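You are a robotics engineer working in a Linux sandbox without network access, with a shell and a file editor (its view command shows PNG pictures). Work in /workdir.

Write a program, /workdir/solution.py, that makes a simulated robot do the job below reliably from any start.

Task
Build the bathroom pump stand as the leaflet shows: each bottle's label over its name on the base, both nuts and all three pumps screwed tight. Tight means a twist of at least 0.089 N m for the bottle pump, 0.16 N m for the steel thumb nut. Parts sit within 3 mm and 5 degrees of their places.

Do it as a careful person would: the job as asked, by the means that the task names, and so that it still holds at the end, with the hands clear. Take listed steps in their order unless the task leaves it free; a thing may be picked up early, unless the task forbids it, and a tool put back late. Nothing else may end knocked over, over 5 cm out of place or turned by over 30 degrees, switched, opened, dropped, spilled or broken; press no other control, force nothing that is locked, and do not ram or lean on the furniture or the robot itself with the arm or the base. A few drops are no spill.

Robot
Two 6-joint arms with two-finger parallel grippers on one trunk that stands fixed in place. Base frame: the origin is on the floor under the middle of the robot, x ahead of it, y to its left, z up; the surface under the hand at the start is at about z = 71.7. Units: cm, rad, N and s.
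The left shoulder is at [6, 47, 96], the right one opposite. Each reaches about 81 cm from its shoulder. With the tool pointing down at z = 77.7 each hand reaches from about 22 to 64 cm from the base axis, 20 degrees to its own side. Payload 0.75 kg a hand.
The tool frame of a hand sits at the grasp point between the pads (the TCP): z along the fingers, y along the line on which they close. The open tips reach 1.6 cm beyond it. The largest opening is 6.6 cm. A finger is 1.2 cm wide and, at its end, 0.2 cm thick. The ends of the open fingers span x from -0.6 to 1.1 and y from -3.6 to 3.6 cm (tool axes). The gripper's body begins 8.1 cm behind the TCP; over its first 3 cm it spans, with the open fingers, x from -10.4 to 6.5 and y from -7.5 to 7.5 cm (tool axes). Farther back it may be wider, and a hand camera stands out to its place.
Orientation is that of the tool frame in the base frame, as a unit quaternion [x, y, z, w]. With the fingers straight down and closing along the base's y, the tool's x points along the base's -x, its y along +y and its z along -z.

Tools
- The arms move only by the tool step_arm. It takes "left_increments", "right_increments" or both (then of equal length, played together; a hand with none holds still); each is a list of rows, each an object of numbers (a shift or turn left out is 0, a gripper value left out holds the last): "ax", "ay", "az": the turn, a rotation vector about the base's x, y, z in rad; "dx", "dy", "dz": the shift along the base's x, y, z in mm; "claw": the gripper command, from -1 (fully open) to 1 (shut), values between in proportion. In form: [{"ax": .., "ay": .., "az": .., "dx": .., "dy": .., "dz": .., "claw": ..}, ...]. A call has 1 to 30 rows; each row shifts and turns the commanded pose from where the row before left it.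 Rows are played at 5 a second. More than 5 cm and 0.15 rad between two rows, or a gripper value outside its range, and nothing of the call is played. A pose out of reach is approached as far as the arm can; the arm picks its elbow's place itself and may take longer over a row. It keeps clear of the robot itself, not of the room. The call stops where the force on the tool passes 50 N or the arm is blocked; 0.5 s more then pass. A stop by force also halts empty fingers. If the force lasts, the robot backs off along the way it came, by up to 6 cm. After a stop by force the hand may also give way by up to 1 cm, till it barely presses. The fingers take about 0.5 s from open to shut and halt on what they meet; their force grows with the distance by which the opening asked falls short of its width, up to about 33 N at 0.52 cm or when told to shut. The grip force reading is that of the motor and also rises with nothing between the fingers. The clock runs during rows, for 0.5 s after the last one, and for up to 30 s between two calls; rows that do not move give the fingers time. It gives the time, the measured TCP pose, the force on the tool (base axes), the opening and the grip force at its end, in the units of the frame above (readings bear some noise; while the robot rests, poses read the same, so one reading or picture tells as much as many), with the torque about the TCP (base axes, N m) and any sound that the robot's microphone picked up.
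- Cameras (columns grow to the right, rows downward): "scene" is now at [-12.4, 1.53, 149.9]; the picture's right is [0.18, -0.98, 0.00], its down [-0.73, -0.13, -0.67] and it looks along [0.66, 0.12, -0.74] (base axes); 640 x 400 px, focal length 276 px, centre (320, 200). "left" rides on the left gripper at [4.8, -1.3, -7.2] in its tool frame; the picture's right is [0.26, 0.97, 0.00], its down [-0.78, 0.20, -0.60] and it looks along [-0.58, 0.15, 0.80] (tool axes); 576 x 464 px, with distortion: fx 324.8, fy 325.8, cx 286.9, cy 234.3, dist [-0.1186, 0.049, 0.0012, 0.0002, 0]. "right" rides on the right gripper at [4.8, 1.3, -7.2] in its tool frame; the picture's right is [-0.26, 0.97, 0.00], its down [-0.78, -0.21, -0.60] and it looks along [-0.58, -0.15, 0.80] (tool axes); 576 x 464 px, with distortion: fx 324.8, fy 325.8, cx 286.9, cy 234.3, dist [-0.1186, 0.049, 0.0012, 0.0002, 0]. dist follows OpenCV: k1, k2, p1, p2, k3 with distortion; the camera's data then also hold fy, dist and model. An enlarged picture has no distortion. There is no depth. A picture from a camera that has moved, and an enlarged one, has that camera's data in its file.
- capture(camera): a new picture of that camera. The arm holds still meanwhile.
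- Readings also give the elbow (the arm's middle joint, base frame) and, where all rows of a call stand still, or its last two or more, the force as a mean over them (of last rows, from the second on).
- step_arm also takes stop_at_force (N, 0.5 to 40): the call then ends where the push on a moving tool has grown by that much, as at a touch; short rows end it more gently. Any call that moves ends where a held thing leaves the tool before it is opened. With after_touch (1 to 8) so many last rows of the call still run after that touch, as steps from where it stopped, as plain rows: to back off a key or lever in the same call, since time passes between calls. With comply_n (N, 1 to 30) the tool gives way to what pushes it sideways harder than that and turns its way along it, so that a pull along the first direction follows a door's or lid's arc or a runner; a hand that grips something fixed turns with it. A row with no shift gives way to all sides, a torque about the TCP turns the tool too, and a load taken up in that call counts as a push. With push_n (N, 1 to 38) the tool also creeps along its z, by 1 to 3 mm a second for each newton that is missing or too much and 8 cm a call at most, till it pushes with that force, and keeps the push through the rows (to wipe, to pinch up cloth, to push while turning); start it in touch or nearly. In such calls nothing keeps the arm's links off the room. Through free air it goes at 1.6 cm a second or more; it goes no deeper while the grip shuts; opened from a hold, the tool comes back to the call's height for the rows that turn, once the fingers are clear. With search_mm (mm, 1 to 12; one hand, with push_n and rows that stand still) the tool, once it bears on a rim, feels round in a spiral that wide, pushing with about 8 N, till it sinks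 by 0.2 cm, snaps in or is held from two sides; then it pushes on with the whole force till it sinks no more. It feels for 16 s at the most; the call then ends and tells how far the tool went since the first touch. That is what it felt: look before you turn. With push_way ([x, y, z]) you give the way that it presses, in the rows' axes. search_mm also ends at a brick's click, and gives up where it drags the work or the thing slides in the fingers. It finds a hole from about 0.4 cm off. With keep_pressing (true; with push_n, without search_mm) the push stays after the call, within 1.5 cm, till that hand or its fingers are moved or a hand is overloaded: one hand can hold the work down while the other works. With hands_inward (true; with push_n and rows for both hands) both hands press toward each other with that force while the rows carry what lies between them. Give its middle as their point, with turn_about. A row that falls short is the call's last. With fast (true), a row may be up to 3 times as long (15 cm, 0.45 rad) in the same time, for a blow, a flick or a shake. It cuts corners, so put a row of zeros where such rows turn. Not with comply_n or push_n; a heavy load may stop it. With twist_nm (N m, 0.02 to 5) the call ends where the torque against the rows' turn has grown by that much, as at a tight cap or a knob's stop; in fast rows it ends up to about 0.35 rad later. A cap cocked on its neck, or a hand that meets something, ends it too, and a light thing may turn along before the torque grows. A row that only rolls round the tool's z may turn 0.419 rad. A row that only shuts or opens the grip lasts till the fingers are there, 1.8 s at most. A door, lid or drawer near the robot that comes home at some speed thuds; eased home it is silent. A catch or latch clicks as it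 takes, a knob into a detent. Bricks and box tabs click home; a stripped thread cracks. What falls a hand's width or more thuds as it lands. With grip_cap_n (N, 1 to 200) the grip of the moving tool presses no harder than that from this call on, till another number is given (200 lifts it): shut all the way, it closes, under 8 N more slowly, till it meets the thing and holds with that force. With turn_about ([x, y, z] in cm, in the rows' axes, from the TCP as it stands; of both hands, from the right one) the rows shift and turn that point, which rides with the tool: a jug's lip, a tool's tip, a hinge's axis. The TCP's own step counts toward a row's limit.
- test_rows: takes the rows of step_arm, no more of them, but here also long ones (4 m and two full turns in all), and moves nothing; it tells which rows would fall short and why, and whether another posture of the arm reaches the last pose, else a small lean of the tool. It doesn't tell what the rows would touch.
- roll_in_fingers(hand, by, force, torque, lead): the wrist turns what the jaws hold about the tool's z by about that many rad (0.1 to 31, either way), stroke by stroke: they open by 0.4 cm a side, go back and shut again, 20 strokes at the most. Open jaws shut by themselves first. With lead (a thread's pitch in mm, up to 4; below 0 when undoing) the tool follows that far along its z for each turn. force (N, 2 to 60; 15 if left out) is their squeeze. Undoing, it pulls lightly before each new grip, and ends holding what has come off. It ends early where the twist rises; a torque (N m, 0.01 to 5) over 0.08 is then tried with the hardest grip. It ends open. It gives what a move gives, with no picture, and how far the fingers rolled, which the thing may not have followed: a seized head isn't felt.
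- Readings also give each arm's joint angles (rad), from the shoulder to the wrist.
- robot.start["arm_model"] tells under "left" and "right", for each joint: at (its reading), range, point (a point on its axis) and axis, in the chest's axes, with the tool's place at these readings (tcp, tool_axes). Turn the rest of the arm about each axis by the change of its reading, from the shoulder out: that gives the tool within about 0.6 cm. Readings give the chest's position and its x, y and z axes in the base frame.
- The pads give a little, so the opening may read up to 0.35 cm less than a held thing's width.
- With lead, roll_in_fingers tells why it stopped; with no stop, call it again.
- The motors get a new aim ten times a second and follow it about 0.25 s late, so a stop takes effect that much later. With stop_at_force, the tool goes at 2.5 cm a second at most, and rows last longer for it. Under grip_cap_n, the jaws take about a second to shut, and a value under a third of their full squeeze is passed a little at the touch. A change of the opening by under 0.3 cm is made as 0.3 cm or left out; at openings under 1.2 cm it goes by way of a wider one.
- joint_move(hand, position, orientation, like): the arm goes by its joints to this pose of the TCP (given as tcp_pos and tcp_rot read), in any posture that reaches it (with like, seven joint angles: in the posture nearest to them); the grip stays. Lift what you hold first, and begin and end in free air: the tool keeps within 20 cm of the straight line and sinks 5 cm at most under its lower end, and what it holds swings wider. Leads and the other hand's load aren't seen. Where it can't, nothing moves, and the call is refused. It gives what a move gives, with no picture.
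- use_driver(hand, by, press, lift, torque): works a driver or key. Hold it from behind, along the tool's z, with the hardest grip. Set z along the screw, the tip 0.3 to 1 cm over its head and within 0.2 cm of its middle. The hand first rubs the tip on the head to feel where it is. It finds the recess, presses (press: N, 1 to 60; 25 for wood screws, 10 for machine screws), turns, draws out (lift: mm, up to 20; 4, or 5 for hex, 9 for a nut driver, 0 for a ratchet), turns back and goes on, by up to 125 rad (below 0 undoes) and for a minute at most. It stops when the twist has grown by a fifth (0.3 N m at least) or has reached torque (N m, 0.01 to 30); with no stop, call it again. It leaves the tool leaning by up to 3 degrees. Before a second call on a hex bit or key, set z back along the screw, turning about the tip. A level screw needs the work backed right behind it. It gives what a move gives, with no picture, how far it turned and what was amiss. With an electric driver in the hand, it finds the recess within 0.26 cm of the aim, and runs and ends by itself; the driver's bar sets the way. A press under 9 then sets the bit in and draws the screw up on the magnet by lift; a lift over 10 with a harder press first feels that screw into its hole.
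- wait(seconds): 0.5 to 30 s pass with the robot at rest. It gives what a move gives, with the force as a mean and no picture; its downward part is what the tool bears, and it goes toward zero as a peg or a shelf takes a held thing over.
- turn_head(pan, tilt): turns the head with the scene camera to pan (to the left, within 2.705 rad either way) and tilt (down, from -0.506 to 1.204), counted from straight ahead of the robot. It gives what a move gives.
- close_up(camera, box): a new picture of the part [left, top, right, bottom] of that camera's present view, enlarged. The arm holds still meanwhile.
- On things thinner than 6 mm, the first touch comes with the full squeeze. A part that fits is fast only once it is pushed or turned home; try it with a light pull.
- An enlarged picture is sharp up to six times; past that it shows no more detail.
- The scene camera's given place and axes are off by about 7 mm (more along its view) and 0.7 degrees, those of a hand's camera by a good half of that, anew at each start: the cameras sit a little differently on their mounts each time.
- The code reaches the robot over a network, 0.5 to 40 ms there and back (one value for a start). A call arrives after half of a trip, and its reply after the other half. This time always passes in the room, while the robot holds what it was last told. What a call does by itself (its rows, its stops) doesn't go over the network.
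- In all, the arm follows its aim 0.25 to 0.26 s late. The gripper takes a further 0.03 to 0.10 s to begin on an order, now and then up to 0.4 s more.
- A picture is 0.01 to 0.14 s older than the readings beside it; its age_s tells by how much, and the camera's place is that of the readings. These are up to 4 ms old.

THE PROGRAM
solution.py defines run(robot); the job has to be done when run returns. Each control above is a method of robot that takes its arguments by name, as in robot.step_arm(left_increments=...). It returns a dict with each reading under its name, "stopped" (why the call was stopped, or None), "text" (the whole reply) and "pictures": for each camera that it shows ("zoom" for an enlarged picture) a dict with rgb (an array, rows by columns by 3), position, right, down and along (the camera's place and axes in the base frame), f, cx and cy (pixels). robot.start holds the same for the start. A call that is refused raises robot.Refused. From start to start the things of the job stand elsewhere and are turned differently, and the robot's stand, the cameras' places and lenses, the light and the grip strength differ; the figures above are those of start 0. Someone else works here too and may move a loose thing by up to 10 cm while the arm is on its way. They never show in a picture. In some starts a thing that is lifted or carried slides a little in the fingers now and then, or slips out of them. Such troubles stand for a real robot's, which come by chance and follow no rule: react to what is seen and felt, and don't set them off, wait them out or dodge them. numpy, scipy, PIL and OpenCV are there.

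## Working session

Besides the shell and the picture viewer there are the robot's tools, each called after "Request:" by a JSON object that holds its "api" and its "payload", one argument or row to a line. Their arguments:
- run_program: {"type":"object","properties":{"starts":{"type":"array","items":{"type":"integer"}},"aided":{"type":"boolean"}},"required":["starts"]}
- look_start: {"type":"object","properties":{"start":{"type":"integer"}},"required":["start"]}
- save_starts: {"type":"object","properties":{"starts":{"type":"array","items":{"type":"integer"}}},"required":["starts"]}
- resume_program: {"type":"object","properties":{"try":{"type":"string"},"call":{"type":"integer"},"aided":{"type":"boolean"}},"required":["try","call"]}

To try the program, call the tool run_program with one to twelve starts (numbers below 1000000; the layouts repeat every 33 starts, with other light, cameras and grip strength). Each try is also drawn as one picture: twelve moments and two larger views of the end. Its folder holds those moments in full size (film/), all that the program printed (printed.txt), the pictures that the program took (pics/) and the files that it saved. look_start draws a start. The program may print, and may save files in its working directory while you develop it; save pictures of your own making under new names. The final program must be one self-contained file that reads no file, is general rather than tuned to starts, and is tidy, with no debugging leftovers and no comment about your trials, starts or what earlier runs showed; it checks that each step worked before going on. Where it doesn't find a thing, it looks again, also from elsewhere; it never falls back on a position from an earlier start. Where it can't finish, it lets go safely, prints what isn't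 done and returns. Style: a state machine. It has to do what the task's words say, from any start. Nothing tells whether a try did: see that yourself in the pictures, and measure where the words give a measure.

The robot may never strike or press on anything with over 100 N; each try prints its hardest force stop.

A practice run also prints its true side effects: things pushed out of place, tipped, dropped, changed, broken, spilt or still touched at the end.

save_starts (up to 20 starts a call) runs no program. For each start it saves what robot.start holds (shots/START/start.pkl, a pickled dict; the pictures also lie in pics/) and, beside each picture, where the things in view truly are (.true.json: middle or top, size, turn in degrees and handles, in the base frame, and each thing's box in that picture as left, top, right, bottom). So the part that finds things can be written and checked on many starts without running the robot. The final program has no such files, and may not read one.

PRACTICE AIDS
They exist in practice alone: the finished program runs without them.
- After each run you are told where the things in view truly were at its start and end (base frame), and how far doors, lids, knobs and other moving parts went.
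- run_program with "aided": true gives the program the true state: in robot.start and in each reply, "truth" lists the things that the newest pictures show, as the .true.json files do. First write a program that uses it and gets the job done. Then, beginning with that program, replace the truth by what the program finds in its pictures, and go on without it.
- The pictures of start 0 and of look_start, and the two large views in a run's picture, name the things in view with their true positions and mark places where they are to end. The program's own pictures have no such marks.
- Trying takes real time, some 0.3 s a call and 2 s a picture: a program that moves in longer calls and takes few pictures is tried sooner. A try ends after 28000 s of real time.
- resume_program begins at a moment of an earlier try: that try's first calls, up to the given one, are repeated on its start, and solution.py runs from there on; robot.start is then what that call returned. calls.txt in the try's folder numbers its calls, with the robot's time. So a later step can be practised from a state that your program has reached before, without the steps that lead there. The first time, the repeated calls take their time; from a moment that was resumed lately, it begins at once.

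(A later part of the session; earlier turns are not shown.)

```bash
cd /workdir && cat src/g_plan.py
```

```text
# ---------------------------------------------------------------------------------------------
# Planning grasps and ways
# ---------------------------------------------------------------------------------------------

FREE, TIGHT = 2.0, 0.15
PARK = np.array([-0.9, -0.6, 2.05, 0.0, 1.7, 0.0])
HAND_CORNERS = np.c_[np.vstack([box_corners((-0.15, -0.9, 1.0), (0.87, 0.9, 1.6)), PALM.corners]), np.ones(40)]
# How far a thing is lifted straight up to come free of the stand.
DRAW = {"bottle": 3.0, "plate": 3.2, "nut": 1.6, "pump": 11.3, "holder": 0.8}

# A grasp: the tool's pose in the thing's frame, the width between the pads, and if it suits the stand.
Grasp = collections.namedtuple("Grasp", "tool width cost mounts", defaults=(0.0, True))
Load = collections.namedtuple("Load", "thing grasp body")
# A visit takes or leaves a thing at a pose. Its two ways are shifts that lead out to free air.
Visit = collections.namedtuple("Visit", "arm grasp where slot opening empty_way loaded_way cost")


def pinches(point, width, depth, closings, leans, cost=0.0, pad=PAD_X, cant=0.0):
    """Grasps round a point, closing across the thing's z and leaning about the line of closing."""
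    return [Grasp(pose(point) @ turn_z(2 * PI * k / closings) @ turn_x(cant) @ turn_y(PI + lean)
                  @ shift(-pad, 0, -depth), width, cost + 0.8 * abs(lean) + 12 * abs(cant))
            for k in range(closings) for lean in sorted({s * rad(a) for a in leans for s in (-1, 1)})]


@functools.lru_cache(None)
def grasps_of(name):
    """The grasps of a kind of thing in which the fingers touch it with their pads alone."""
    if name == "bottle":
        found = (pinches((0, 0, 10.2), 2 * BOTTLE_HALF, 0.7, 4, (0, 20, 45, 65, 90))
                 + pinches((0, 0, 12.6), 2 * NECK_RADIUS, 1.0, 24, (0, 20, 40, 55), 0.6))
    elif name == "plate":
        found = [grasp for x in (0, -3.1, 3.1, -6, 6) for cant in (0, -0.13, 0.13, -0.26, 0.26)
                 for grasp in pinches((x, 0, 0.25), 4.8, 1.1 - 2.4 * abs(cant), 2, (0, 15, 30, 42), 0.4 * abs(x), cant=cant)]
        found += [grasp for x in (0, -3.1, 3.1) for grasp in pinches((x, 0, 0.4), 4.8, 1.37, 2, (0,), 4 + abs(x))]
    elif name == "holder":
        found = [grasp for x in (0, -2, 2, -4, 4) for cant in (0, -0.15, 0.15)
                 for grasp in pinches((x, 0, 10.3), 5.0, 0.7 - 2.5 * abs(cant), 2, (0, 15, 30, 45), 0.6 * abs(x), cant=cant)]
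        found += [grasp for x in (-10.65, 10.65) for grasp in pinches((x, 0, 5), 5.0, 0.7, 2, (60, 90, 120), 2)
                  if grasp.tool[0, 2] * x < 0]
    elif name == "nut":
        found = (pinches((0, 0, 0.9), 2 * NUT_RADIUS, 1.0, 24, (0,), pad=0)
                 + pinches((0, 0, 0.95), 2 * NUT_RADIUS, 1.1, 24, (20, 40, 55), 0.3))
    else:
        found = pinches((0, 0, 0.8), 2 * COLLAR_RADIUS, 1.0, 24, (105, 120, 140), -1)
        for z, width, cost in ((-1.25, 1.12, 1), (-4.5, 0.44, 3), (-8, 0.44, 4)):
            found += pinches((0, 0, z), width, 1.0, 24, (40, 65, 90, 115, 140), cost)
        found += [Grasp(turn @ shift(1.15, 0, 0.8) @ turn_y(-PI / 2) @ turn_z(s * PI / 2) @ shift(-PAD_X, 0, -1.2),
                        COLLAR_TOP, 3.5) for turn in turned(EYE, 2 * PI, PI / 12) for s in (-1, 1)]
        found = [grasp._replace(mounts=False) for grasp in found]
        found += pinches((0, 0, 0.8), 2 * COLLAR_RADIUS, 1.0, 24, (30, 45, 60, 75, 90), -0.4)
    body = KINDS[name].shape.solid
    return [g for g in found if fingers_solid(round(g.width + 0.5, 1)).at(g.tool).gap(body, 0.3) > 0.12]


class Planner:
    def __init__(self, arms, world):
        self.arms, self.world = arms, world

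    def room(self, arm, q, opening, obstacles, limit=FREE, load=None, floor=None):
        """The least room round the hand, the forearm and the load, up to a limit."""
        parts = list(zip(arm.parts(q, opening), (0, 0.6, 0.8)))
        if load:
            parts.append((load.body.at(arm.forward(q) @ inv(load.grasp.tool)), 0))
        for part, margin in parts:
            height = part.low[2] - margin - (self.world.table if floor is None else floor)
            limit = min(limit, height if height < TIGHT else max(1, height - 1))
            for obstacle in obstacles:
                limit = min(limit, part.gap(obstacle, max(limit, 0) + margin + 0.01) - margin)
        return limit

    def _walk(self, arm, tool, offsets, opening, obstacles, floor, least, carried):
        """Yields for one shift of the hand after another its room, and if all is free there, till it is barred."""
        joints = arm.inverse(np.array([pose(offset) @ tool for offset in offsets]))
        smooth = np.abs(np.diff(joints, axis=0, prepend=joints[:1])).max(1) < 0.4
        for offset, q, usable in zip(offsets, joints, smooth & (arm.slack(joints).min(1) > 0.2 * least)):
            room = free = self.room(arm, q, opening, obstacles, floor=floor) if usable else -np.inf
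            if room < least:
                return
            if carried:
                solid = carried[0].at(pose(offset))
                gaps = np.array([solid.gap(obstacle, FREE) for obstacle in obstacles])
                if (gaps < carried[1]).any():
                    return
                free = min(room, gaps.min(), solid.low[2] - floor - 1)
            yield room, free >= FREE

    def way_out(self, arm, tool, opening, obstacles, floor, least=TIGHT, lift=0.0, carried=None):
        """The shifts that lead the hand up by lift and on to free air, with their cost; or None.

        carried is the solid in the hand, with the gap that it has to keep from each obstacle.
        """
        setting = opening, obstacles, floor, least
        rise = spaced((0, 0, 0), UP * lift, 0.4 if lift < 1 else 1.2)
        rooms = [room for room, _ in self._walk(arm, tool, rise, *setting, carried if lift < 1 else None)]
        if len(rooms) < len(rise):
            return None
        back, home = -tool[:3, 2], unit((arm.shoulder - tool[:3, 3]) * (1, 1, 0))
        directions = [(0, UP), (0.3, back)] if carried else [(0, back), (0.3, UP)]
        directions.append((0.5, unit(UP + 0.5 * home)))
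        if carried or least < 0:
            level = [turn_z(angle)[:3, :3] @ home for angle in rad([0, 30, -30, 60, -60, 90, -90, 135, -135, 180])]
            directions += [(0.8, way) for way in level] + [(1.0, unit(way + 0.7 * UP)) for way in level]
        best = None
        for extra, direction in directions:
            offsets = rise[-1] + np.outer((0.5, 1, 1.6, 2.3, *np.arange(3, 24, 1.3)), direction)
            tightest = min(rooms)
            for offset, (room, free) in zip(offsets, self._walk(arm, tool, offsets, *setting, carried)):
                tightest = min(tightest, room)
                cost = extra + 3 * max(0, 1 - tightest) ** 2 + 0.02 * norm(offset)
                if best and cost > best[1] - 0.1:
                    break
                if free:
                    best = [rise[-1]] * (lift > 0) + [offset], cost
                    break
        return best

    def visit(self, arm, thing, grasp, where, slot=None, bold=False):
        """How the arm gets to and from the thing at this pose, or None. Bold, it may nudge small parts."""
        tool, solid = where @ grasp.tool, self.world.body(thing).at(where)
        small = [t for t in self.world.nuts + self.world.pumps if bold and t.slot is None]
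        others, floor = self.world.solids(thing, *small), min(self.world.table, solid.low[2])
        q, least = arm.inverse(tool), 0 if bold else TIGHT
        openings = [min(FULL_OPENING, grasp.width + play) for play in (2.2, 1.4, 0.8)]
        rooms = [self.room(arm, q, opening, others + [solid], floor=floor) for opening in openings]
        opening = openings[int(np.argmax(rooms))]
        empty = max(rooms) >= least and self.way_out(arm, tool, opening, others + [solid], floor, least)
        if not empty:
            return None
        if self.world.on_stand(where):
            lift, gaps = DRAW[thing.kind.name], 0.6
        else:
            lift, gaps = 0.8, np.array([solid.gap(other, 0.5) for other in others]) - (0.3 if bold else 0.06)
        loaded = self.way_out(arm, tool, grasp.width, others, floor, least, lift, (solid, gaps))
        return loaded and Visit(arm, grasp, where, slot, opening, empty[0], loaded[0], empty[1] + loaded[1])

    def _strains(self, poses, grasps, lift):
        """For each pose, and each grasp by each arm, the strain of being there and a little above."""
        tools, costs = np.array([g.tool for g in grasps]), np.array([g.cost for g in grasps])
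        result = np.full((len(poses), len(self.arms), len(grasps)), np.inf)
        for row, where in zip(result, poses):
            placed = where @ tools
            fits = (placed[:, 2] @ HAND_CORNERS.T).min(1) > self.world.table - 0.3
            if self.world.on_stand(where):
                fits &= [g.mounts for g in grasps]
            both = np.array([placed[fits], shift(z=lift) @ placed[fits]])
            for cells, arm in zip(row, self.arms):
                cells[fits] = arm.strain(arm.inverse(both)).max(0) + costs[fits]
        return result.reshape(len(poses), -1)

    def can_take(self, thing):
        grasps = grasps_of(thing.kind.name)
        strains = self._strains([thing.pose], grasps, 0.8)[0]
        hands = list(itertools.product(self.arms, grasps))
        return any(self.visit(hands[k][0], thing, hands[k][1], thing.pose) for k in strains.argsort() if strains[k] < 20)

    def blockers(self, thing):
        """The loose things that have to go before this one can be taken, the nearest first."""
        movable = self.world.loose + [self.world.holder]
        gaps = {t: thing.solid.gap(t.solid, 18) for t in movable if t.solid and t is not thing}
        result = sorted((t for t in gaps if gaps[t] < 18), key=lambda t: (t is not self.world.holder, -gaps[t]))
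        for spared in [None] + result:
            with self.world.supposing(gone=[t for t in result if t is not spared]):
                free = self.can_take(thing)
            if free:
                result = [t for t in result if t is not spared]
            elif spared is None:
                return []
        return sorted(result, key=gaps.get)

    def route(self, thing, bearer=None, aside=None, bold=False):
        """The first two visits of the easiest way to bring a thing to its slot, or None.

        It may be put down and taken anew twice on its way. bearer is the arm that already holds
        it. With aside it first has to go to a place on the table that this function accepts.
        """
        grasps = grasps_of(thing.kind.name) + ([bearer.load.grasp] if bearer else [])
        hands = list(itertools.product(self.arms, grasps))
        slots, extra = self.world.slots(thing)
        poses = [[thing.pose], None, [self.world.base.pose @ slot for slot in slots]]
        costs = [self._strains(poses[0], grasps, 0.8), None,
                 self._strains(poses[2], grasps, DRAW[thing.kind.name] + 1) + np.c_[extra]]
        known, accepted = {}, {}
        if bearer:
            costs[0][0] = [0 if arm is bearer and grasp is bearer.load.grasp else np.inf for arm, grasp in hands]
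            known[0, 0, costs[0].argmin()] = None
        for stages in ([0, 1, 2], [0, 1]) if aside else ([0, 2], [0, 1, 2], [0, 1, 1, 2]):
            if 1 in stages and poses[1] is None:
                poses[1], extra = self.world.spots(thing)
                if not poses[1] or not (bearer or bold or self.can_take(thing)):
                    return None
                costs[1] = self._strains(poses[1], grasps, 3.0) + np.c_[extra]
            shared = np.flatnonzero(sum(np.isfinite(costs[stage]).any(0) for stage in stages) > 1)
            tables = [None if table is None else table[:, shared] for table in costs]
            for _ in range(1200 if len(shared) else 0):
                chain = [(stages[layer], row, k) for layer, row, k in cheapest_chain([tables[s] for s in stages])]
                fresh = [key for key in chain if (*key[:2], shared[key[2]]) not in known]
                if not chain or len(accepted) > 40:
                    break
                if fresh:
                    stage, row, k = min(fresh, key=lambda key: key[0] == 1)
                    arm, grasp = hands[shared[k]]
                    visit = known[stage, row, shared[k]] = self.visit(
                        arm, thing, grasp, poses[stage][row], slots[row] if stage == 2 else None, bold)
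                    tables[stage][row, k] += 0.7 * visit.cost - 0.5 if visit else np.inf
                    costs[stage][row, shared[k]] = tables[stage][row, k]
                    continue
                row = chain[1][1]
                if not aside or accepted.setdefault(row, aside(poses[1][row])):
                    return [known[stage, row, shared[k]] for stage, row, k in chain[:2]]
                apart = norm((np.array(poses[1]) - poses[1][row]) * (8, 8, 8, 1), axis=(1, 2))
                for table in (tables[1], costs[1]):
                    table += np.c_[np.where(apart > 0, 1.5 * np.exp(-apart / 10), np.inf)]
        return None

    def escape(self, arm):
        """The shifts that lead from where the hand is to free air without getting tighter, or None."""
        tool, load = arm.tool, arm.load
        others = self.world.solids(load and load.thing)
        least = min(-0.1, self.room(arm, arm.q, arm.opening, others) - 0.2)
        lift, carried = 0, None
        if load:
            where = tool @ inv(load.grasp.tool)
            solid = load.body.at(where)
            carried = solid, np.array([solid.gap(other, 0.5) for other in others]) - 0.2
            if self.world.on_stand(where):
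                seat = self.world.base.pose @ self.world.slots(load.thing)[0][0]
                lift = max(1, seat[2, 3] + DRAW[load.thing.kind.name] - where[2, 3])
        found = self.way_out(arm, tool, arm.opening, others, self.world.table, least, lift, carried)
        return found and found[0]

    def travel(self, arm, goal, margin=4.0):
        """Joint angles, from the arm's own to the goal, between which it can glide, or None."""
        obstacles, opening = self.world.solids(arm.load and arm.load.thing), arm.opening
        ends = [arm.q, goal]
        places = [arm.forward(q)[:3, 3] for q in ends]
        rooms = [self.room(arm, q, opening, obstacles, margin, arm.load) - 0.4 for q in ends]

        def roomy(q):
            place = arm.forward(q)[:3, 3]
            need = min(margin, *(room + 0.12 * norm(place - end) for room, end in zip(rooms, places)))
            return self.room(arm, q, opening, obstacles, need, arm.load) >= need

        vias = [arm.solve(shift(z=z) @ arm.forward(q)) for q in ends for z in (4, 10)]
        for q, share in itertools.product(ends + [np.mean(ends, 0)], (0.2, 0.5, 1)):
            vias.append(q + share * (np.array([0, -0.45, 1.7, 0, 0, 0]) - q) * (0, 1, 1, 0, 0, 0))
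        vias += [np.r_[q[0], -0.45, 1.7, 0, 1.5, q[5] / 2] for q in ends]
        nodes = ends + [q for q in vias if q is not None and (arm.slack(q) > 0).all() and roomy(q)]

        @functools.lru_cache(None)
        def open_between(a, b):
            path = arm.sweep(nodes[a], nodes[b], 2.0, 0.12)[:-1]
            return all((arm.slack(q) > -0.05).all() and roomy(q) for k in (0, 2, 1, 3) for q in path[k::4])

        def length(path):
            return sum(0.3 + norm((nodes[a] - nodes[b]) * (1.5, 1.5, 1, 0.6, 0.6, 0.5)) for a, b in zip(path, path[1:]))

        paths = [(0, *middle, 1) for n in (0, 1, 2) for middle in itertools.permutations(range(2, len(nodes)), n)]
        for path in sorted(paths, key=length):
            if all(open_between(a, b) for a, b in zip(path, path[1:])):
                return [nodes[k] for k in path]
        return None

    def stroke(self, thing, height, closings, width, rise):
        """The best grip from above for turning a mounted thing: a visit, and how far it turns back and forth."""
        angles, options = np.arange(-59, 60) * 0.1, []
        swings = np.array([thing.pose @ turn_z(-angle) for angle in angles])
        for arm, closing, lean in itertools.product(self.arms, closings, rad([0, -7, 7, -14, 14, -22, 22])):
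            grasp = Grasp(shift(z=height - 1) @ turn_z(closing) @ turn_y(PI + lean) @ shift(-PAD_X, 0, -1), width, 0)
            joints = arm.inverse(swings @ grasp.tool)
            strain = np.maximum(arm.strain(joints), arm.strain(arm.inverse(shift(z=rise) @ swings @ grasp.tool)))
            if np.isfinite(strain[59]):
                barred = ~np.isfinite(strain) | ~(np.abs(joints - joints[59])[:, 5] < np.abs(angles) + 0.5)
                back, forth = (0.1 * (np.argmax(np.r_[side, True]) - 1) for side in (barred[59::-1], barred[59:]))
                cost = 25 * abs(lean) - forth + strain[59 + int(5 * forth)] + 0.5 * norm(arm.q[:3] - joints[59, :3])
                options += [(cost, arm, grasp, back, forth)] if forth > 0.45 else []
        for _, arm, grasp, back, forth in sorted(options, key=lambda option: option[0])[:12]:
            ends = [thing.pose @ turn_z(-angle) @ grasp.tool for angle in (0, forth)]
            ways = [self.way_out(arm, tool, width + 1.4, obstacles, self.world.table)
                    for tool, obstacles in zip(ends, (self.world.solids(), self.world.solids(thing)))]
            if all(ways):
                return Visit(arm, grasp, thing.pose, thing.slot, width + 1.4, ways[0][0], None, 0), back, forth
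        return None

    def viewpoint(self, arm, points, distance, others, wish, margin=3.0):
        """Joint angles from which the hand's camera sees these points well, or None.

        wish gives a cost for each direction toward the camera and each posture.
        """
        middle = points.mean(0)
        sights = np.array([pose(middle) @ turn_z(azimuth) @ turn_y(PI + tilt) @ shift(z=-distance * farther)
                           for farther in (1, 1.3, 1.7) for tilt in rad([14, 30, 46, 60, 70])
                           for azimuth in np.arange(12) * PI / 6 + 6 * tilt])
        eyes = sights[:, :3, 3]
        rolls = np.array([roll @ turn_x(-0.31) @ inv(arm.camera_mount) for roll in turned(EYE, 2 * PI, PI / 8)])
        joints = arm.inverse(sights[:, None] @ rolls)
        moves = np.abs(joints - arm.q) @ (0.3, 0.3, 0.3, 0.15, 0.15, 0.12)
        costs = (0.5 * arm.strain(joints) + np.nan_to_num(moves + wish(unit(eyes - middle)[:, None], joints))
                 + 2.5 * (norm(eyes - middle, axis=1, keepdims=True) / distance - 1))
        obstacles, tested = self.world.solids(), set()
        for _ in range(600):
            row, column = np.unravel_index(costs.argmin(), costs.shape)
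            if costs[row, column] > 30:
                break
            if row not in tested:
                tested.add(row)
                hidden = np.any([solid.hides(points, eyes[row]) for solid in others], 0).mean()
                costs[row] += 6 * hidden if hidden < 0.85 else np.inf
            elif self.room(arm, joints[row, column], arm.opening, obstacles, margin) < margin:
                costs[row, column] = np.inf
            else:
                return joints[row, column]
        return None


def cheapest_chain(tables):
    """Picks a row in each table of costs, and a column that each table shares with the next.

    Gives (table, row, column) for both ends of each such link, or nothing if every chain is barred.
    """
    totals, links = np.zeros(len(tables[0])), []
    for before, after in zip(tables, tables[1:]):
        leaving = totals[:, None] + before
        arriving = leaving.min(0) + after
        totals = arriving.min(1)
        links.append((leaving.argmin(0), arriving.argmin(1)))
    row, chain = totals.argmin(), []
    if not np.isfinite(totals[row]):
        return []
    for layer, (sources, columns) in reversed(list(enumerate(links))):
        column = columns[row]
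        chain = [(layer, sources[column], column), (layer + 1, row, column)] + chain
        row = sources[column]
    return chain
```

```bash
cd /workdir && cat src/b_parts.py src/c_view.py
```

```text
# ---------------------------------------------------------------------------------------------
# The things' forms. Each stands on z = 0; the base's front, a label and a spout face -y.
# ---------------------------------------------------------------------------------------------

POCKET_PITCH, POCKET_FLOOR, POCKET_RIM = 6.25, 0.62, 2.65
POST_X, POST_TOP, STUD_TOP = 11.6, 12.0, 13.8
BOTTLE_HALF, BOTTLE_SHOULDER, BOTTLE_TOP, NECK_RADIUS = 2.3, 11.3, 13.4, 1.16
PLATE_THICKNESS, REST_HEIGHT = 0.5, 1.58
NUT_RADIUS, NUT_TOP = 1.2, 1.4
TUBE_END, COLLAR_RADIUS, COLLAR_TOP, PUMP_TOP, SPOUT_Z, SPOUT_END = -9.8, 1.5, 1.6, 4.4, 4.0, 2.93


def base_shape():
    shape = Shape()
    shape.box((-12.8, -3.35, 0), (12.8, 3.35, POCKET_FLOOR))
    shape.frame(0, 0, POCKET_FLOOR, 12.79, 3.3, 30, 14, 1)
    for x in (-POST_X, POST_X):
        shape.cylinder(x, 0, POCKET_FLOOR, POST_TOP, 0.59, 8)
        shape.cylinder(x, 0, POST_TOP, STUD_TOP, 0.22, 6)
        shape.rod((x, 0, 1.6), (x, 0, POST_TOP), 0.59, 16)
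        shape.rod((x, 0, POST_TOP), (x, 0, 13.6), 0.285, 4)
        shape.ring(x, 0, POST_TOP, 0.59, 24, 1)
        shape.ring(x, 0, STUD_TOP, 0.2, 12, 1)
    for x in (-POCKET_PITCH, 0, POCKET_PITCH):
        shape.frame(x, 0, POCKET_RIM, 2.715, 2.715, 8, 8, 1)
        shape.frame(x, 0, POCKET_RIM, 2.51, 2.51, 6, 6, -1)
        shape.frame(x, 0, POCKET_FLOOR, 2.39, 2.39, 4, 4, 1)
        for s in (-2.54, 2.54):
            shape.box((x + s - 0.15, -2.69, POCKET_FLOOR), (x + s + 0.15, 2.69, POCKET_RIM - 0.1))
            shape.box((x - 2.69, s - 0.15, POCKET_FLOOR), (x + 2.69, s + 0.15, POCKET_RIM - 0.1))
    return shape


def bottle_shape(creases=False):
    """The bottle; its rounded creases are too soft for a fit, but help a first search."""
    shape, r = Shape(), 0.36
    c, brim = BOTTLE_HALF - r, BOTTLE_SHOULDER - 0.7 * r
    corners = list(itertools.product((-c, c), repeat=2))
    shape.pieces.append(np.vstack([disc_corners(x, y, z, r, 8) for x, y in corners for z in (0, brim + 0.1)]
                                  + [disc_corners(0, 0, 11.62, 1.1, 4)]))
    shape.cylinder(0, 0, BOTTLE_SHOULDER, BOTTLE_TOP, NECK_RADIUS)
    for x, y in corners:
        shape.rod((x, y, 0.5), (x, y, brim), r, 14)
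    for s in (-c, c):
        shape.rod((-c, s, brim), (c, s, brim), r, 8)
        shape.rod((s, -c, brim), (s, c, brim), r, 8)
    shape.frame(0, 0, 0.1, BOTTLE_HALF - 0.03, BOTTLE_HALF - 0.03, 6, 6)
    shape.rod((0, 0, 11.66), (0, 0, BOTTLE_TOP), NECK_RADIUS, 5)
    shape.ring(0, 0, BOTTLE_TOP, NECK_RADIUS, 24, 1)
    shape.ring(0, 0, BOTTLE_TOP, 0.88, 24, -1)
    if creases:
        shape.frame(0, 0, BOTTLE_SHOULDER, 2.2, 2.2, 12, 12)
        for x, y in itertools.product((-2.2, 2.2), repeat=2):
            shape.line((x, y, 0.5), (x, y, brim), (x, y, 0), 12)
    return shape


def plate_shape():
    shape = Shape()
    webs = (-14.1, -POCKET_PITCH, 0, POCKET_PITCH, 14.1)
    for s in (-1, 1):
        shape.box((-12.8, s * 1.2, 0), (12.8, s * 2.4, PLATE_THICKNESS))
        for a, b in zip(webs, webs[1:]):
            section = ((a + 1.35, -0.1), (b - 1.35, -0.1), (max(a + 0.6, -12.8), 1.3), (min(b - 0.6, 12.8), 1.3))
            shape.pieces.append(np.array([(x, s * y, z) for x, y in section for z in (0, PLATE_THICKNESS)]))
    shape.frame(0, 0, PLATE_THICKNESS, 12.8, 2.4, 30, 8)
    shape.frame(0, 0, 0, 12.8, 2.4, 30, 8)
    for x in (-POCKET_PITCH, 0, POCKET_PITCH):
        shape.ring(x, 0, PLATE_THICKNESS, 1.28, 24)
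    for x in (-POST_X, POST_X):
        shape.ring(x, 0, PLATE_THICKNESS, 0.38, 12)
    return shape


def nut_shape():
    shape = Shape(0.4)
    shape.cylinder(0, 0, 0.4, NUT_TOP, NUT_RADIUS, 24)
    shape.cylinder(0, 0, 0, 0.4, 0.7)
    shape.ring(0, 0, NUT_TOP, NUT_RADIUS, 32)
    shape.ring(0, 0, NUT_TOP, 0.34, 16)
    shape.ring(0, 0, 0.4, NUT_RADIUS, 24)
    return shape


def pump_shape(sketch=False):
    """The pump, with the lower rim of its collar at z = 0; its sketch serves for a first search."""
    shape, pale = Shape(0.4), 1 if sketch else 0
    for low, high, radius, count, tone in ((TUBE_END, -2.6, 0.22, 20, pale), (-2.2, 0, 0.56, 5, pale),
                                           (0, COLLAR_TOP, COLLAR_RADIUS, 5, -1), (COLLAR_TOP, 3.3, 0.44, 3, -1),
                                           (3.3, PUMP_TOP, 1.03, 3, -1)):
        shape.cylinder(0, 0, low, high, radius, 16 if radius > 1 else 8)
        shape.rod((0, 0, low), (0, 0, high), radius, count, tone)
    for z, radius, count in ((0, COLLAR_RADIUS, 12), (COLLAR_TOP, COLLAR_RADIUS, 12), (3.3, 1.03, 8),
                             (PUMP_TOP, 1.03, 8)):
        shape.ring(0, 0, z, radius, count if sketch else 2 * count)
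    shape.dark = np.vstack([disc_corners(0, 0, z, radius, 4) for z, radius in ((0.5, 0.9), (1.1, 0.9), (3.9, 0.5))])
    if not sketch:
        ends = [disc_corners(0, 0, z, 0.4, 8) for z in (0, SPOUT_END)]
        shape.pieces.append(put(shift(z=SPOUT_Z) @ turn_x(PI / 2), np.vstack(ends)))
        shape.rod((0, -SPOUT_END, SPOUT_Z), (0, -1.1, SPOUT_Z), 0.4, 8, -1)
        shape.ring(0, 0, TUBE_END, 0.22, 6)
    return shape


def spout_shape():
    """The edges of the spout alone, which tell how a pump is turned."""
    shape = Shape(0.4)
    shape.pieces = PUMP.pieces
    shape.rod((0, -SPOUT_END, SPOUT_Z), (0, -1.1, SPOUT_Z), 0.4, 10)
    shape.line((-0.4, -SPOUT_END, SPOUT_Z), (0.4, -SPOUT_END, SPOUT_Z), (0, -1, 0), 3)
    shape.line((0, -SPOUT_END, SPOUT_Z - 0.4), (0, -SPOUT_END, SPOUT_Z + 0.4), (0, -1, 0), 3)
    return shape


def holder_shape():
    shape = Shape(0.8)
    shape.box((-11.25, -4.47, 0), (11.25, 4.47, 0.6))
    shape.box((-11.25, -2.5, 9.85), (11.25, 2.5, 10.7))
    for z, half_y in ((0, 4.47), (0.6, 4.47), (9.85, 2.5), (10.7, 2.5)):
        shape.frame(0, 0, z, 11.25, half_y, 20, 6)
    for s in (-1, 1):
        shape.box((s * 10.65 - 0.6, -2.5, 0.6), (s * 10.65 + 0.6, 2.5, 9.85))
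        for x, y in itertools.product((10.05, 11.25), (-2.5, 2.5)):
            shape.line((s * x, y, 0.6), (s * x, y, 9.85), (0, y, 0), 8)
    for x in (-6.55, 0, 6.55):
        shape.ring(x, 0, 10.7, 0.73, 12)
    return shape


def rest_shape():
    shape = Shape(0.8)
    shape.box((-9.6, -1.0, 0), (9.6, 1.0, 0.6))
    for x in (-9.6, 8.2):
        shape.box((x, -3.2, 0), (x + 1.4, 3.2, REST_HEIGHT))
    return shape


def leaflet_shape():
    shape = Shape(1.5)
    section = ((-9.75, 0), (-9.75, 0.6), (5.6, 26.6), (9.7, 26.6), (9.7, 0))
    shape.pieces.append(np.array([(x, y, z) for x in (-21, 21) for y, z in section]))
    shape.line((-21, -9.75, 0.6), (21, -9.75, 0.6), (0, -1, 0), 30, 1)
    for x in (-21, 21):
        shape.line((x, -9.75, 0.6), (x, -4.3, 9.8), (x, 0, 0), 15, 1)
    return shape


BASE, BOTTLE, PLATE, NUT = base_shape(), bottle_shape(), plate_shape(), nut_shape()
PUMP, PUMP_SKETCH, CREASED_BOTTLE = pump_shape(), pump_shape(sketch=True), bottle_shape(creases=True)
SPOUT, HOLDER, REST, LEAFLET = spout_shape(), holder_shape(), rest_shape(), leaflet_shape()

PAD_X = 0.35
# A finger's sections: z, x from and to, and how far its inner and outer face lie beyond the opening.
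FINGER = ((1.6, -0.15, 0.87, 0.0, 0.28), (-3.0, -1.8, 1.8, 0.3, 2.2), (-4.2, -2.8, 2.8, 0.3, 2.7),
          (-8.1, -2.8, 2.8, 0.3, 3.2))


@functools.lru_cache(None)
def fingers_solid(opening):
    pieces = []
    for s in (-1, 1):
        sections = [box_corners((x0, s * (opening / 2 + y0), z), (x1, s * (opening / 2 + y1), z))[::2]
                    for z, x0, x1, y0, y1 in FINGER]
        pieces += [np.vstack(pair) for pair in zip(sections, sections[1:])]
    return Solid.around(pieces, 0.5)


PALM = Solid.around([box_corners((-3.2, -7.5, -11.5), (3.2, 7.5, -8.1)),
                     box_corners((-10.4, -2.4, -14.5), (0, 2.4, -8.1)),
                     box_corners((3.0, -3.2, -11.0), (6.5, 3.2, -5.6)),
                     box_corners((-3.5, -3.5, -23.0), (3.5, 3.5, -11.5))], 1.0)
FOREARM_SOLID = Solid.around([box_corners((-3.5, -3.5, -3), (3.5, 3.5, 32))], 1.5)
# The deck that carries the arms, and their feet; z counts from the shoulders' height.
DECK = Solid.around([box_corners((-25, -64, -36), (17.2, 64, -12.5))]
                    + [np.vstack([disc_corners(6, y, z, 7.5) for z in (-12.5, 4)]) for y in (-47, 47)], 2.0)


# ---------------------------------------------------------------------------------------------
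# Pictures, and fitting shapes to them
# ---------------------------------------------------------------------------------------------

def camera_pose(picture):
    u, _, v = np.linalg.svd(np.array([picture["right"], picture["down"], picture["along"]]).T)
    return pose(picture["position"], u @ v)


def stitch(pictures):
    """One picture out of equally enlarged parts of a camera's view."""
    first = pictures[0]
    height, width = first["rgb"].shape[:2]
    centres = np.array([(p["cx"], p["cy"]) for p in pictures])
    centre = centres.max(0)
    size = tuple(int(n) for n in centre - centres.min(0) + (width, height))
    weight = np.outer(np.bartlett(height + 2)[1:-1], np.bartlett(width + 2)[1:-1])[..., None] ** 2
    total = 0
    for picture, offset in zip(pictures, centre - centres):
        weighted = np.dstack([picture["rgb"] * weight, weight]).astype(np.float32)
        total = total + cv2.warpAffine(weighted, np.c_[np.eye(2), offset], size)
    return dict(first, rgb=total[..., :3] / (total[..., 3:] + 1e-20), cx=centre[0], cy=centre[1])


class View:
    """A picture without distortion, with the camera's pose and the solids that may hide things."""

    def __init__(self, picture, camera, screens=()):
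        self.rgb, self.f = picture["rgb"], picture["f"]
        self.centre = np.array([picture["cx"], picture["cy"]]) - 0.5
        self.size = np.array(self.rgb.shape[1::-1])
        self.camera, self.screens = camera, list(screens)

    @property
    def eye(self):
        return self.camera[:3, 3]

    def smooth(self):
        return cv2.GaussianBlur(self.rgb.astype(np.float32), (0, 0), 0.8)

    def dark(self):
        """For each pixel how dark it is, from 0 to 1, with small gleams left out."""
        light = cv2.morphologyEx(self.smooth.max(2), cv2.MORPH_OPEN, np.ones((5, 5)))
        return np.clip(2.5 - light / (0.24 * np.percentile(light[::4, ::4], 70) + 1), 0, 1).astype(np.float32)

    def project(self, points):
        local = (points - self.eye) @ self.camera[:3, :3]
        return local[..., :2] / np.maximum(local[..., 2:], 1e-3) * self.f + self.centre

    def shows(self, points, others=(), border=3):
        """Tells for each point whether it is in the picture and not hidden."""
        pixels = self.project(points)
        shown = ((pixels > border) & (pixels < self.size - 1 - border)).all(1)
        for solid in itertools.chain(self.screens, others):
            if not shown.any():
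                break
            shown[shown] = ~solid.hides(points[shown], self.eye)
        return shown

    def sample(self, pixels, image=None):
        """The colours at a two-dimensional array of pixel places."""
        pixels = pixels.astype(np.float32)
        image = self.smooth if image is None else image
        return cv2.remap(image, pixels[..., 0], pixels[..., 1], cv2.INTER_LINEAR,
                         borderMode=cv2.BORDER_REPLICATE)

    def look_up(self, points, others=(), image=None):
        """The colours of those points that the picture shows."""
        pixels = self.project(points[self.shows(points, others)])
        return self.sample(pixels[None], image)[0] if len(pixels) else []

    def outline(self, shape, where, others=()):
        """Place, pixel, outward normal and tone of the edge samples that should be in view."""
        place, slope, normal, tone = shape.outline(where, self.camera)
        keep = self.shows(place, others)
        return place[keep], slope[keep] * self.f + self.centre, normal[keep], tone[keep]

    def find_edges(self, pixels, normal, tone, reach):
        """Looks along each normal for the best edge; gives its offset and its strength, 0 to 1."""
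        offsets = np.arange(-reach - 1, reach + 1.01, 0.5)
        line = pixels[:, None] + offsets[:, None] * normal[:, None]
        aside = 1.5 * (normal[:, ::-1] * (1, -1))[:, None]
        profile = (self.sample(line - aside) + self.sample(line) + self.sample(line + aside)) / 3
        rise = profile[:, 2:] - profile[:, :-2]
        step = norm(rise, axis=2) * (rise.sum(2) * tone[:, None] <= 0)
        inner, offsets = step[:, 1:-1], offsets[2:-2]
        peaks = np.where((inner >= step[:, 2:]) & (inner > step[:, :-2]), inner, 0)
        best = (peaks / (peaks + 15) * np.exp(-0.5 * (offsets / (0.6 * reach)) ** 2)).argmax(1)
        rows = np.arange(len(pixels))
        before, top, after = (step[rows, best + k] for k in range(3))
        fine = 0.25 * (before - after) / np.minimum(before - 2 * top + after, -1e-6)
        strength = peaks[rows, best]
        return np.where(strength > 0, offsets[best] + fine, 0), strength / (strength + 10)


class Fit:
    """A shape's pose fitted to the edges in some views.

    spread tells how far the pose, or else the pivot, may be off (a nudge); reach how far an edge is
    sought at first. Of the count edge samples that should show, quality is the share that was found.
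    """

    FINEST = 0.12

    def __init__(self, shape, guess, views, spread, reach=0.5, others=(), pivot=None):
        root = (np.eye(6) if pivot is None else lever(guess, pivot)) / np.c_[list(spread)]
        prior, self.pose = root.T @ root, guess
        self.quality, self.count, self.information = 0.0, 0, np.zeros((6, 6))
        rounds = int(np.ceil(np.log(self.FINEST / reach) / np.log(0.62))) + 1
        for width in reach * 0.62 ** np.arange(rounds):
            found = [m for m in (self._measure(shape, v, width, others) for v in views) if m]
            if not found:
                self.quality, self.count = 0.0, 0
                return
            slope, offset, strength, scatter = (np.concatenate(column) for column in zip(*found))
            pull = prior @ difference(guess, self.pose)
            change = np.zeros(6)
            for _ in range(6):
                weight = strength / (1 + ((offset - slope @ change) / scatter) ** 2) ** 2
                self.information = slope.T @ (slope * weight[:, None])
                change = np.linalg.solve(self.information + prior, slope.T @ (weight * offset) + pull)
            self.pose = nudged(self.pose, change)
            hits = (np.abs(offset - slope @ change) < 1) & (strength > 0.3)
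            self.quality, self.count = hits.mean(), len(hits)

    def _measure(self, shape, view, width, others):
        """How each sample moves with the pose, and where its edge is, in units of its tolerance."""
        place, pixels, normal, tone = view.outline(shape, self.pose, others)
        if not len(place):
            return None
        depth = (place - view.eye) @ view.camera[:3, 2]
        scale = view.f / np.median(depth)
        tolerance = max(1.0, self.FINEST / 2 * scale)
        reach = int(np.clip(width * scale, 2 * tolerance, 45) + 0.5)
        inward = -((pixels - view.centre) * normal).sum(1)
        gradient = np.c_[view.f * normal, inward] @ view.camera[:3, :3].T / depth[:, None]
        slope = np.c_[gradient, np.cross(place - self.pose[:3, 3], gradient)]
        offset, strength = view.find_edges(pixels, normal, tone, reach)
        return slope / tolerance, offset / tolerance, strength, np.full(len(place), 0.3 * reach / tolerance)


def refitted(fit, shape, views, spread, others):
    """A fit, or a clearly better one that starts a little beside it."""
    steps = np.diag([0.35, 0.35, 0, 0, 0, 0.5 / norm(shape.solid.at(fit.pose).points[:, :2].std(0))])[[0, 1, 5, 2]]
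    steps[3, :3] = 0.4 * unit(views[0].eye - fit.pose[:3, 3])
    for step, sign in itertools.product(steps, (-1, 1)):
        if fit.quality < 0.8:
            other = Fit(shape, nudged(fit.pose, sign * step), views, spread, 0.4, others)
            fit = other if other.quality > fit.quality + 0.06 and other.count > 0.8 * fit.count else fit
    return fit


class Drift:
    """The small nudge between where the scene camera sees the stand and where an arm finds it."""

    SPREAD = np.array([0.25, 0.25, 0.06, 0.001, 0.001, 0.006])

    def __init__(self, arm):
        self.arm, self.q = arm, arm.q
        self.information, self.pull = np.diag(1 / self.SPREAD ** 2), np.zeros(6)

    def holds_for(self, arm):
        return arm is self.arm and np.abs(arm.q - self.q).max() < 0.7

    def add(self, stand, fit, nudge, pivot, floor):
        """Takes in a nudge of a fitted pose. At the pivot, the fit is no more exact than the floor."""
        forth = lever(fit.pose, pivot)
        back, slope = np.linalg.inv(forth), lever(stand, pivot)
        weight = 0.25 * back.T @ fit.information @ back
        weight = weight @ np.linalg.inv(np.eye(6) + np.diag(np.square(floor)) @ weight)
        self.information = self.information + slope.T @ weight @ slope
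        self.pull = self.pull + slope.T @ weight @ forth @ nudge

    @property
    def nudge(self):
        return np.linalg.solve(self.information, self.pull)
```

```bash
cd /workdir && cat dev/rp.py dev/q_5.py dev/trace.py tools/m.sh tools/t.sh; sh tools/m.sh 032 | cut -c1-170 | head -70
```

```text
# offline replay helpers: job,name=at('028_start0',call); play(job,name,nstates)
exec(open('/workdir/dev/lib.py').read())
exec(compile(open('/workdir/dev/trace.py').read(),'/workdir/dev/trace.py','exec'))
_ECHO[0]=True
def rundir(r): return glob.glob(f'/workdir/runs/{r}')[0] if '_start' in r else '/workdir/runs/%03d_start%s'%(int(r.split('.')[0]),r.split('.')[1])
def picture(run,n,name):
    return cv2.imread(f'{run}/pics/{n:03d}_{name}.png')[...,::-1].copy()
class Diverged(BaseException): pass
class Replay:
    class Refused(Exception): pass
    def __init__(s,run,n):
        s.run=run;s.start,L=pickle.load(open(run+'/log.pkl','rb'));s.all=L;s.L=[x for x in L if x[0]>n or (x[0]==n and isinstance(x[3],str))]
        s.picno={};k=0
        for x in L:
            if not isinstance(x[3],str) and x[3]['pictures']: k+=1;s.picno[x[0]]=k
    def reply(s,n):
        r=dict(next(x[3] for x in s.all if x[0]==n and not isinstance(x[3],str)));r['pictures']={k:dict(p,rgb=picture(s.run,PICNO(s,n),k)) for k,p in r['pictures'].items()};return r
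    def __getattr__(s,name):
        def f(**kw):
            if not s.L or s.L[0][1]!=name: raise Diverged(name)
            n,_,k,r=s.L.pop(0)
            if isinstance(r,str): raise s.Refused(r)
            return s.reply(n)
        return f
def PICNO(s,n): return sorted({int(os.path.basename(f).split('_')[0]) for f in glob.glob(s.run+'/pics/*.png')})[s.picno[n]]
def at(run,call):
    run=rundir(run);S=pickle.load(open(run+'/snaps.pkl','rb'))
    n,name,b=[x for x in S if x[0]<=call][-1] if isinstance(call,int) else [x for x in S if x[0]<=call[0] and x[1]==call[1]][-1]
    rec=_REC[0]=_Rec(Replay(run,n),n);job=_JOB[0]=_load(b,rec);return job,name
def play(job,name,count=1):
    try:
        for _ in range(count):
            try: name=getattr(job,name.lower())().name
            except Mishap: name='RECOVER'
    except Diverged as e: print('diverged',e)
    return name
FITS=[]
_hook(Fit,'__init__',lambda r,m,f,shape,guess,views,spread,reach=.5,others=(),*a,**k: FITS.append((f,shape,guess,views,others)))
def showfit(k,s=1,g=.7):
    f,shape,guess,views,others=FITS[k];ims=[]
    for v in views:
        im=gam(cv2.resize(np.clip(v.rgb[...,::-1],0,255).astype(np.uint8),None,fx=s,fy=s,interpolation=cv2.INTER_CUBIC),g);draw(v,shape,guess,im,s,(255,255,0),others);ims.append(draw(v,shape,f.pose,im,s,(255,0,255),others))
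    return ims
def quiet(): _ECHO[0]=False;_G['_dump']=lambda j:0
exec(open('/workdir/dev/rp.py').read());quiet()
ims=[]
for a in sys.argv[1:]:
    run,call,st=a.split(':')
    job,name=at(run,(int(call),st));FITS.clear();play(job,name)
    f,shape,guess,views,others=[x for x in FITS if x[1] is PUMP][-1];print(a,f.quality,f.count)
    for v in views:
        c=v.project(put(f.pose,(0,0,3)));sc=v.f/norm(v.eye-put(f.pose,(0,0,3)));s=36/sc
        M=np.array([[s,0,180-s*c[0]],[0,s,180-s*c[1]]]);im=gam(cv2.warpAffine(np.clip(v.rgb[...,::-1],0,255).astype(np.uint8),M,(360,360),flags=cv2.INTER_CUBIC),.55)
        P,u,n,t=v.outline(shape,f.pose,others)
        for a in u: cv2.circle(im,tuple(np.round((M@np.r_[a,1])*16).astype(int)),10,(255,0,255),-1,cv2.LINE_AA,4)
        ims.append(im)
cv2.imwrite('v/a.png',tile(ims,4))


import pickle as _pk, time as _time, traceback as _tb, sys as _sys, io as _io, zlib as _zl, base64 as _b64, types as _ty
np.set_printoptions(precision=2, suppress=True, linewidth=220)
_G = globals(); _OUT = []; _REC = [None]; _ECHO = [False]
def _log(*a):
    r = _REC[0]; s = f'{r.n:4d} {r.clock:6.0f} ' if r else ''
    s += ' '.join(str(x) for x in a); _OUT.append(s)
    if _ECHO[0]: print(s)
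def _strip(r):
    r = dict(r); r['pictures'] = {k: {a: b for a, b in p.items() if a != 'rgb'} for k, p in r.get('pictures', {}).items()}; return r
class _Rec:
    def __init__(s, robot, n=0):
        s.r = robot; s.log = []; s.Refused = robot.Refused; s.start = robot.start; s.n = n; s.clock = robot.start.get('clock', 0); s.truth = []
    def __getattr__(s, name):
        if name.startswith('_'): raise AttributeError(name)
        def f(**kw):
            try: r = getattr(s.r, name)(**kw)
            except s.Refused as e:
                s.log.append((s.n, name, kw, str(e))); raise
            s.n += 1; s.clock = r.get('clock', s.clock); s.log.append((s.n, name, kw, _strip(r)))
            if r.get('pictures') and 'truth' in r: s.truth = r['truth']
            return r
        return f
def _anything(where): return True
class _P(_pk.Pickler):
    def persistent_id(s, o):
        if isinstance(o, _Rec): return ('r', '')
        if isinstance(o, Kind): return ('k', o.name)
        if isinstance(o, State): return ('s', o.name)
        if isinstance(o, View): return ('v', (o.camera.tolist(),))
        if isinstance(o, (type, Shape)) and id(o) in s.names: return ('g', s.names[id(o)])
        if isinstance(o, functools.partial) or isinstance(o, _ty.FunctionType) and o.__globals__ is _G: return ('g', '_anything')
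        if isinstance(o, np.ndarray) and o.ndim == 3 and o.size > 400000: return ('z', o.shape)
class _U(_pk.Unpickler):
    def persistent_load(s, k):
        a, b = k
        if a == 'v': return View(dict(rgb=np.zeros((4, 4, 3)), f=1, cx=0, cy=0), np.array(b[0]))
        return s.robot if a == 'r' else KINDS[b] if a == 'k' else State[b] if a == 's' else np.zeros(b, np.uint8) if a == 'z' else _G[b]
def _dump(job):
    f = _io.BytesIO(); p = _P(f); p.names = {id(v): k for k, v in _G.items() if isinstance(v, Shape) or isinstance(v, type) and v.__module__ in (_G['__name__'], '__main__', 'builtins') and not hasattr(__import__('builtins'), k)}
    p.dump(job); return _zl.compress(f.getvalue(), 1)
def _load(b, robot):
    u = _U(_io.BytesIO(_zl.decompress(b))); u.robot = robot; return u.load()
def _nm(t):
    if t is None: return '-'
    W = _JOB[0].world; L = W.nuts if t in W.nuts else W.pumps if t in W.pumps else None
    return t.name.split()[0] + (str(L.index(t)) if L else '')
def _ps(m):
    if m is None: return 'None'
    tilt = np.degrees(np.arccos(np.clip(m[2, 2], -1, 1)))
    return f'({m[0,3]:.2f},{m[1,3]:.2f},{m[2,3]:.2f} y{np.degrees(heading(m[:3, 0] if tilt < 45 else m[:3, 2])):.1f} t{tilt:.1f})'
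def _ds(a, b):
    d = difference(a, b); return f'd[{d[0]:.2f} {d[1]:.2f} {d[2]:.2f}|' + ' '.join(f'{x:.1f}' for x in np.degrees(d[3:])) + ']'
def _vs(v):
    if v is None: return '-'
    z = (v.where @ v.grasp.tool)[:3, 2]
    return f"{v.arm.side[0]} w{v.grasp.width:.1f} t{np.degrees(np.arccos(np.clip(-z[2],-1,1))):.0f} o{v.opening-v.grasp.width:.1f} c{v.cost:.1f}" + (f' slot{v.slot[0,3]:.0f}' if v.slot is not None else f" @{v.where[0,3]:.0f},{v.where[1,3]:.0f}")
_TN = {'bottle': ('square', (0, 0, 6.7)), 'plate': ('collar plate', (0, 0, .25)), 'nut': ('steel thumb', (0, 0, .7)), 'pump': ('bottle pump', (0, -.72, -2.7)), 'holder': ('wooden pump', (0, 0, 5.35)), 'base': ('pump stand base', (0, 0, 6.9)), 'leaflet': ('pump stand leaf', (0, 0, 13.3))}
def _err(t):
    if t is None or t.pose is None or not _REC[0]: return ''
    key, c = _TN[t.kind.name]; c = put(t.pose, c); L = [x for x in _REC[0].truth if x['name'].startswith(key)]
    if not L: return ''
    x = min(L, key=lambda x: norm(c - x['centre'])); return f"ERR{c - x['centre']} y{x['yaw']:.0f} t{x['tilt']}"
_JOB = [None]
def _hook(cls, name, after=None, before=None):
    if not hasattr(cls, name): return
    old = getattr(cls, name)
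    def new(*a, **k):
        t0 = _time.process_time(); memo = before(*a, **k) if before else None
        r = old(*a, **k)
        if after:
            try: s = after(r, memo, *a, **k)
            except Exception as e: s = 'hookfail ' + repr(e)
            dt = _time.process_time() - t0
            if s: _log(' ' + name.strip('_').replace('init', ''), s, f'cpu{dt:.0f}' if dt > 3 else '')
        return r
    setattr(cls, name, new)
_SH = {id(v): k for k, v in _G.items() if isinstance(v, Shape)}
def _fit(r, m, f, shape, guess, views, *a, **k):
    who = _sys._getframe(2).f_code.co_name
    if who not in ('_search', 'refitted', '<listcomp>', '<genexpr>', 'review') and shape is not HOLDER: return f'fit<{who}> {_SH.get(id(shape), "")} q{f.quality:.2f} n{f.count} {_ds(f.pose, guess)}'
_hook(Fit, '__init__', _fit)
def _world(*a, **k): return ' '.join(f'{_nm(t)}' + ('?' if t.pose is None else f'({t.pose[0,3]:.0f},{t.pose[1,3]:.0f})') for t in _JOB[0].world.things if t.slot is None)
_hook(Eyes, 'find', _world)
_hook(Eyes, 'examine', lambda r, m, s, t, *a, **k: f'{_nm(t)} {_ps(t.pose)} {_err(t)} w{t.warmth:.2f} front{t.front_known}')
_hook(Eyes, 'adjust', lambda r, m, s, t, *a, **k: f'{_nm(t)} {r} {_ps(t.pose)} {_err(t)}' if t.pose is not m else '', lambda s, t, *a, **k: t.pose)
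_hook(Eyes, 'see_load', lambda r, m, s, arm, *a, **k: f'{_ps(arm.load.thing.pose)} {_err(arm.load.thing)} open{arm.opening}')
_hook(Eyes, 'see_stand', lambda r, m, s, *a, **k: f'{_ps(s.world.base.pose)} {_err(s.world.base)} drift{s.drift.nudge[[0,1,2]]} {np.degrees(s.drift.nudge[5]):.2f}')
_hook(Eyes, '_fit_mounted', lambda r, m, s, t, *a, **k: f'{_nm(t)} ' + (_ps(inv(s.world.base.pose) @ r) if r is not None else 'None'))
_hook(Job, '_lower', lambda r, m, s, end, h: f'to {h:.2f} at {r:.2f}')
_hook(Job, '_screw', lambda r, m, s, *a: f'{r[0]:.2f} {r[1]} total {s.thing.twisted:.1f} tight {s.thing.tight} idle {s.place.arm.idle_torque:.3f}')
_hook(Eyes, 'calibrate', lambda r, m, s: f'{r} {_ps(s.world.base.pose)} {_err(s.world.base)} pockets {np.array(s.world.pockets)} scene {_ds(s.scene_error, EYE)}')
_hook(Calibration, 'update', lambda r, m, s: f'{norm(s.misfits(), axis=1).round(1)}' if len(s.sights) % 8 == 0 else '')
_hook(Planner, 'route', lambda r, m, s, t, bearer=None, aside=None, bold=False, **k: f'{_nm(t)} {"held " * bool(bearer)}{"aside " * bool(aside)}{"bold " * bool(bold)}' + (f'{_vs(r[0])} -> {_vs(r[1])}' if r else 'None'))
_hook(Planner, 'blockers', lambda r, m, s, t, *a, **k: f'{_nm(t)}: {[_nm(x) for x in r]}')
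_hook(Planner, 'stroke', lambda r, m, s, t, *a: f'{_nm(t)} ' + (f'{_vs(r[0])} {r[1]:.1f} {r[2]:.1f}' if r else 'None'))
_hook(Arm, 'steer', lambda r, m, s, held, target, *a, **k: f'{_REC[0].n - m} steps, miss {_ds(s.tool @ held, target)}', lambda *a, **k: _REC[0].n)
_hook(Arm, 'press', lambda r, m, s, held, target, *a, **k: f'miss {_ds(s.tool @ held, target)} F{s.rig.reply[s.side + "_wrist_force"]}')
_hook(Arm, 'set_opening', lambda r, m, s, w, **k: f'{s.side} {w:.1f} -> {s.opening} grip{s.rig.reply[s.side + "_grip_force"]}' if w == 0 else '')
_hook(Arm, 'twist', lambda r, m, s, held, angle, *a, **k: f'{angle:.2f} torque {r:.2f} z{(s.tool @ held)[2,3]:.2f}')
_hook(Job, '_feel_in', lambda r, m, s, *a: f'{r:.2f} ' + s.rig.reply['text'][:160].replace('\n', ' '))
_SNAPS = []; _STOP = _G.get('STOP', None)
class _Halt(BaseException): pass
def _state(name):
    old = getattr(Job, name.lower())
    def new(job):
        rec = _REC[0]
        if _STOP and _STOP(job, name, rec): raise _Halt()
        if rec and not _ECHO[0]: _SNAPS.append((rec.n, name, _dump(job)))
        _log(name, _nm(job.thing)); t0 = _time.process_time()
        try: return old(job)
        except Exception as e:
            _log('!!', name, _nm(job.thing), repr(e)[:200], '@', '<'.join(f.name for f in _tb.extract_tb(e.__traceback__)[:0:-1] if f.name != 'new')); raise
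    setattr(Job, name.lower(), new)
for _s in State:
    if _s.name != 'END': _state(_s.name)
def run(robot):
    rec = _REC[0] = _Rec(robot); t0 = _time.process_time(); say = print
    _G['print'] = lambda *a: _log('PRINT', *a)
    try:
        if 'SNAP' in _G:
            rec.n, name, blob = _pk.loads(_zl.decompress(_b64.b64decode(SNAP)))
            job = _JOB[0] = _load(blob, rec)
            if 'PATCH' in _G: name = PATCH(job) or name
            job.run(State[name])
        else:
            job = _JOB[0] = Job(rec); job.run()
    except _Halt: _log('HALT')
    except BaseException: _log('!! CRASH', _tb.format_exc()); say(_tb.format_exc()[-700:])
    finally:
        _G['print'] = say
        open('trace.txt', 'w').write('\n'.join(_OUT) + '\n'); _pk.dump((rec.start, rec.log), open('log.pkl', 'wb')); _pk.dump(_SNAPS, open('snaps.pkl', 'wb'))
        say(f'calls {rec.n} clock {rec.clock:.0f} cpu {_time.process_time() - t0:.0f} mishaps {sum("!!" in l for l in _OUT)}', _OUT[-1][12:300])
# m.sh RUN: mishaps of all starts of a run
for d in /workdir/runs/$(printf "%03d" $1)_start*; do echo "== ${d##*start}"; grep -E '!!|GIVE_UP' $d/trace.txt | sed 's/  */ /g; s/Mishap//' | cut -c1-${2:-130}; done
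# t.sh RUN.START FROM TO [exclude regex] [width]
r=$(printf "%03d" ${1%.*}); awk -v a=$2 -v b=$3 '$1>=a && $1<=b' /workdir/runs/${r}_start${1#*.}/trace.txt | sed 's/__init__ //; s/  */ /g' | grep -Ev "HOLDER|adjust holder|CHOOSE|PRINT [a-z]|${4:-zzzz}" | cut -c1-${5:-150}
== 0grep: /workdir/runs/026_start0/trace.txt: No such file or directory
```

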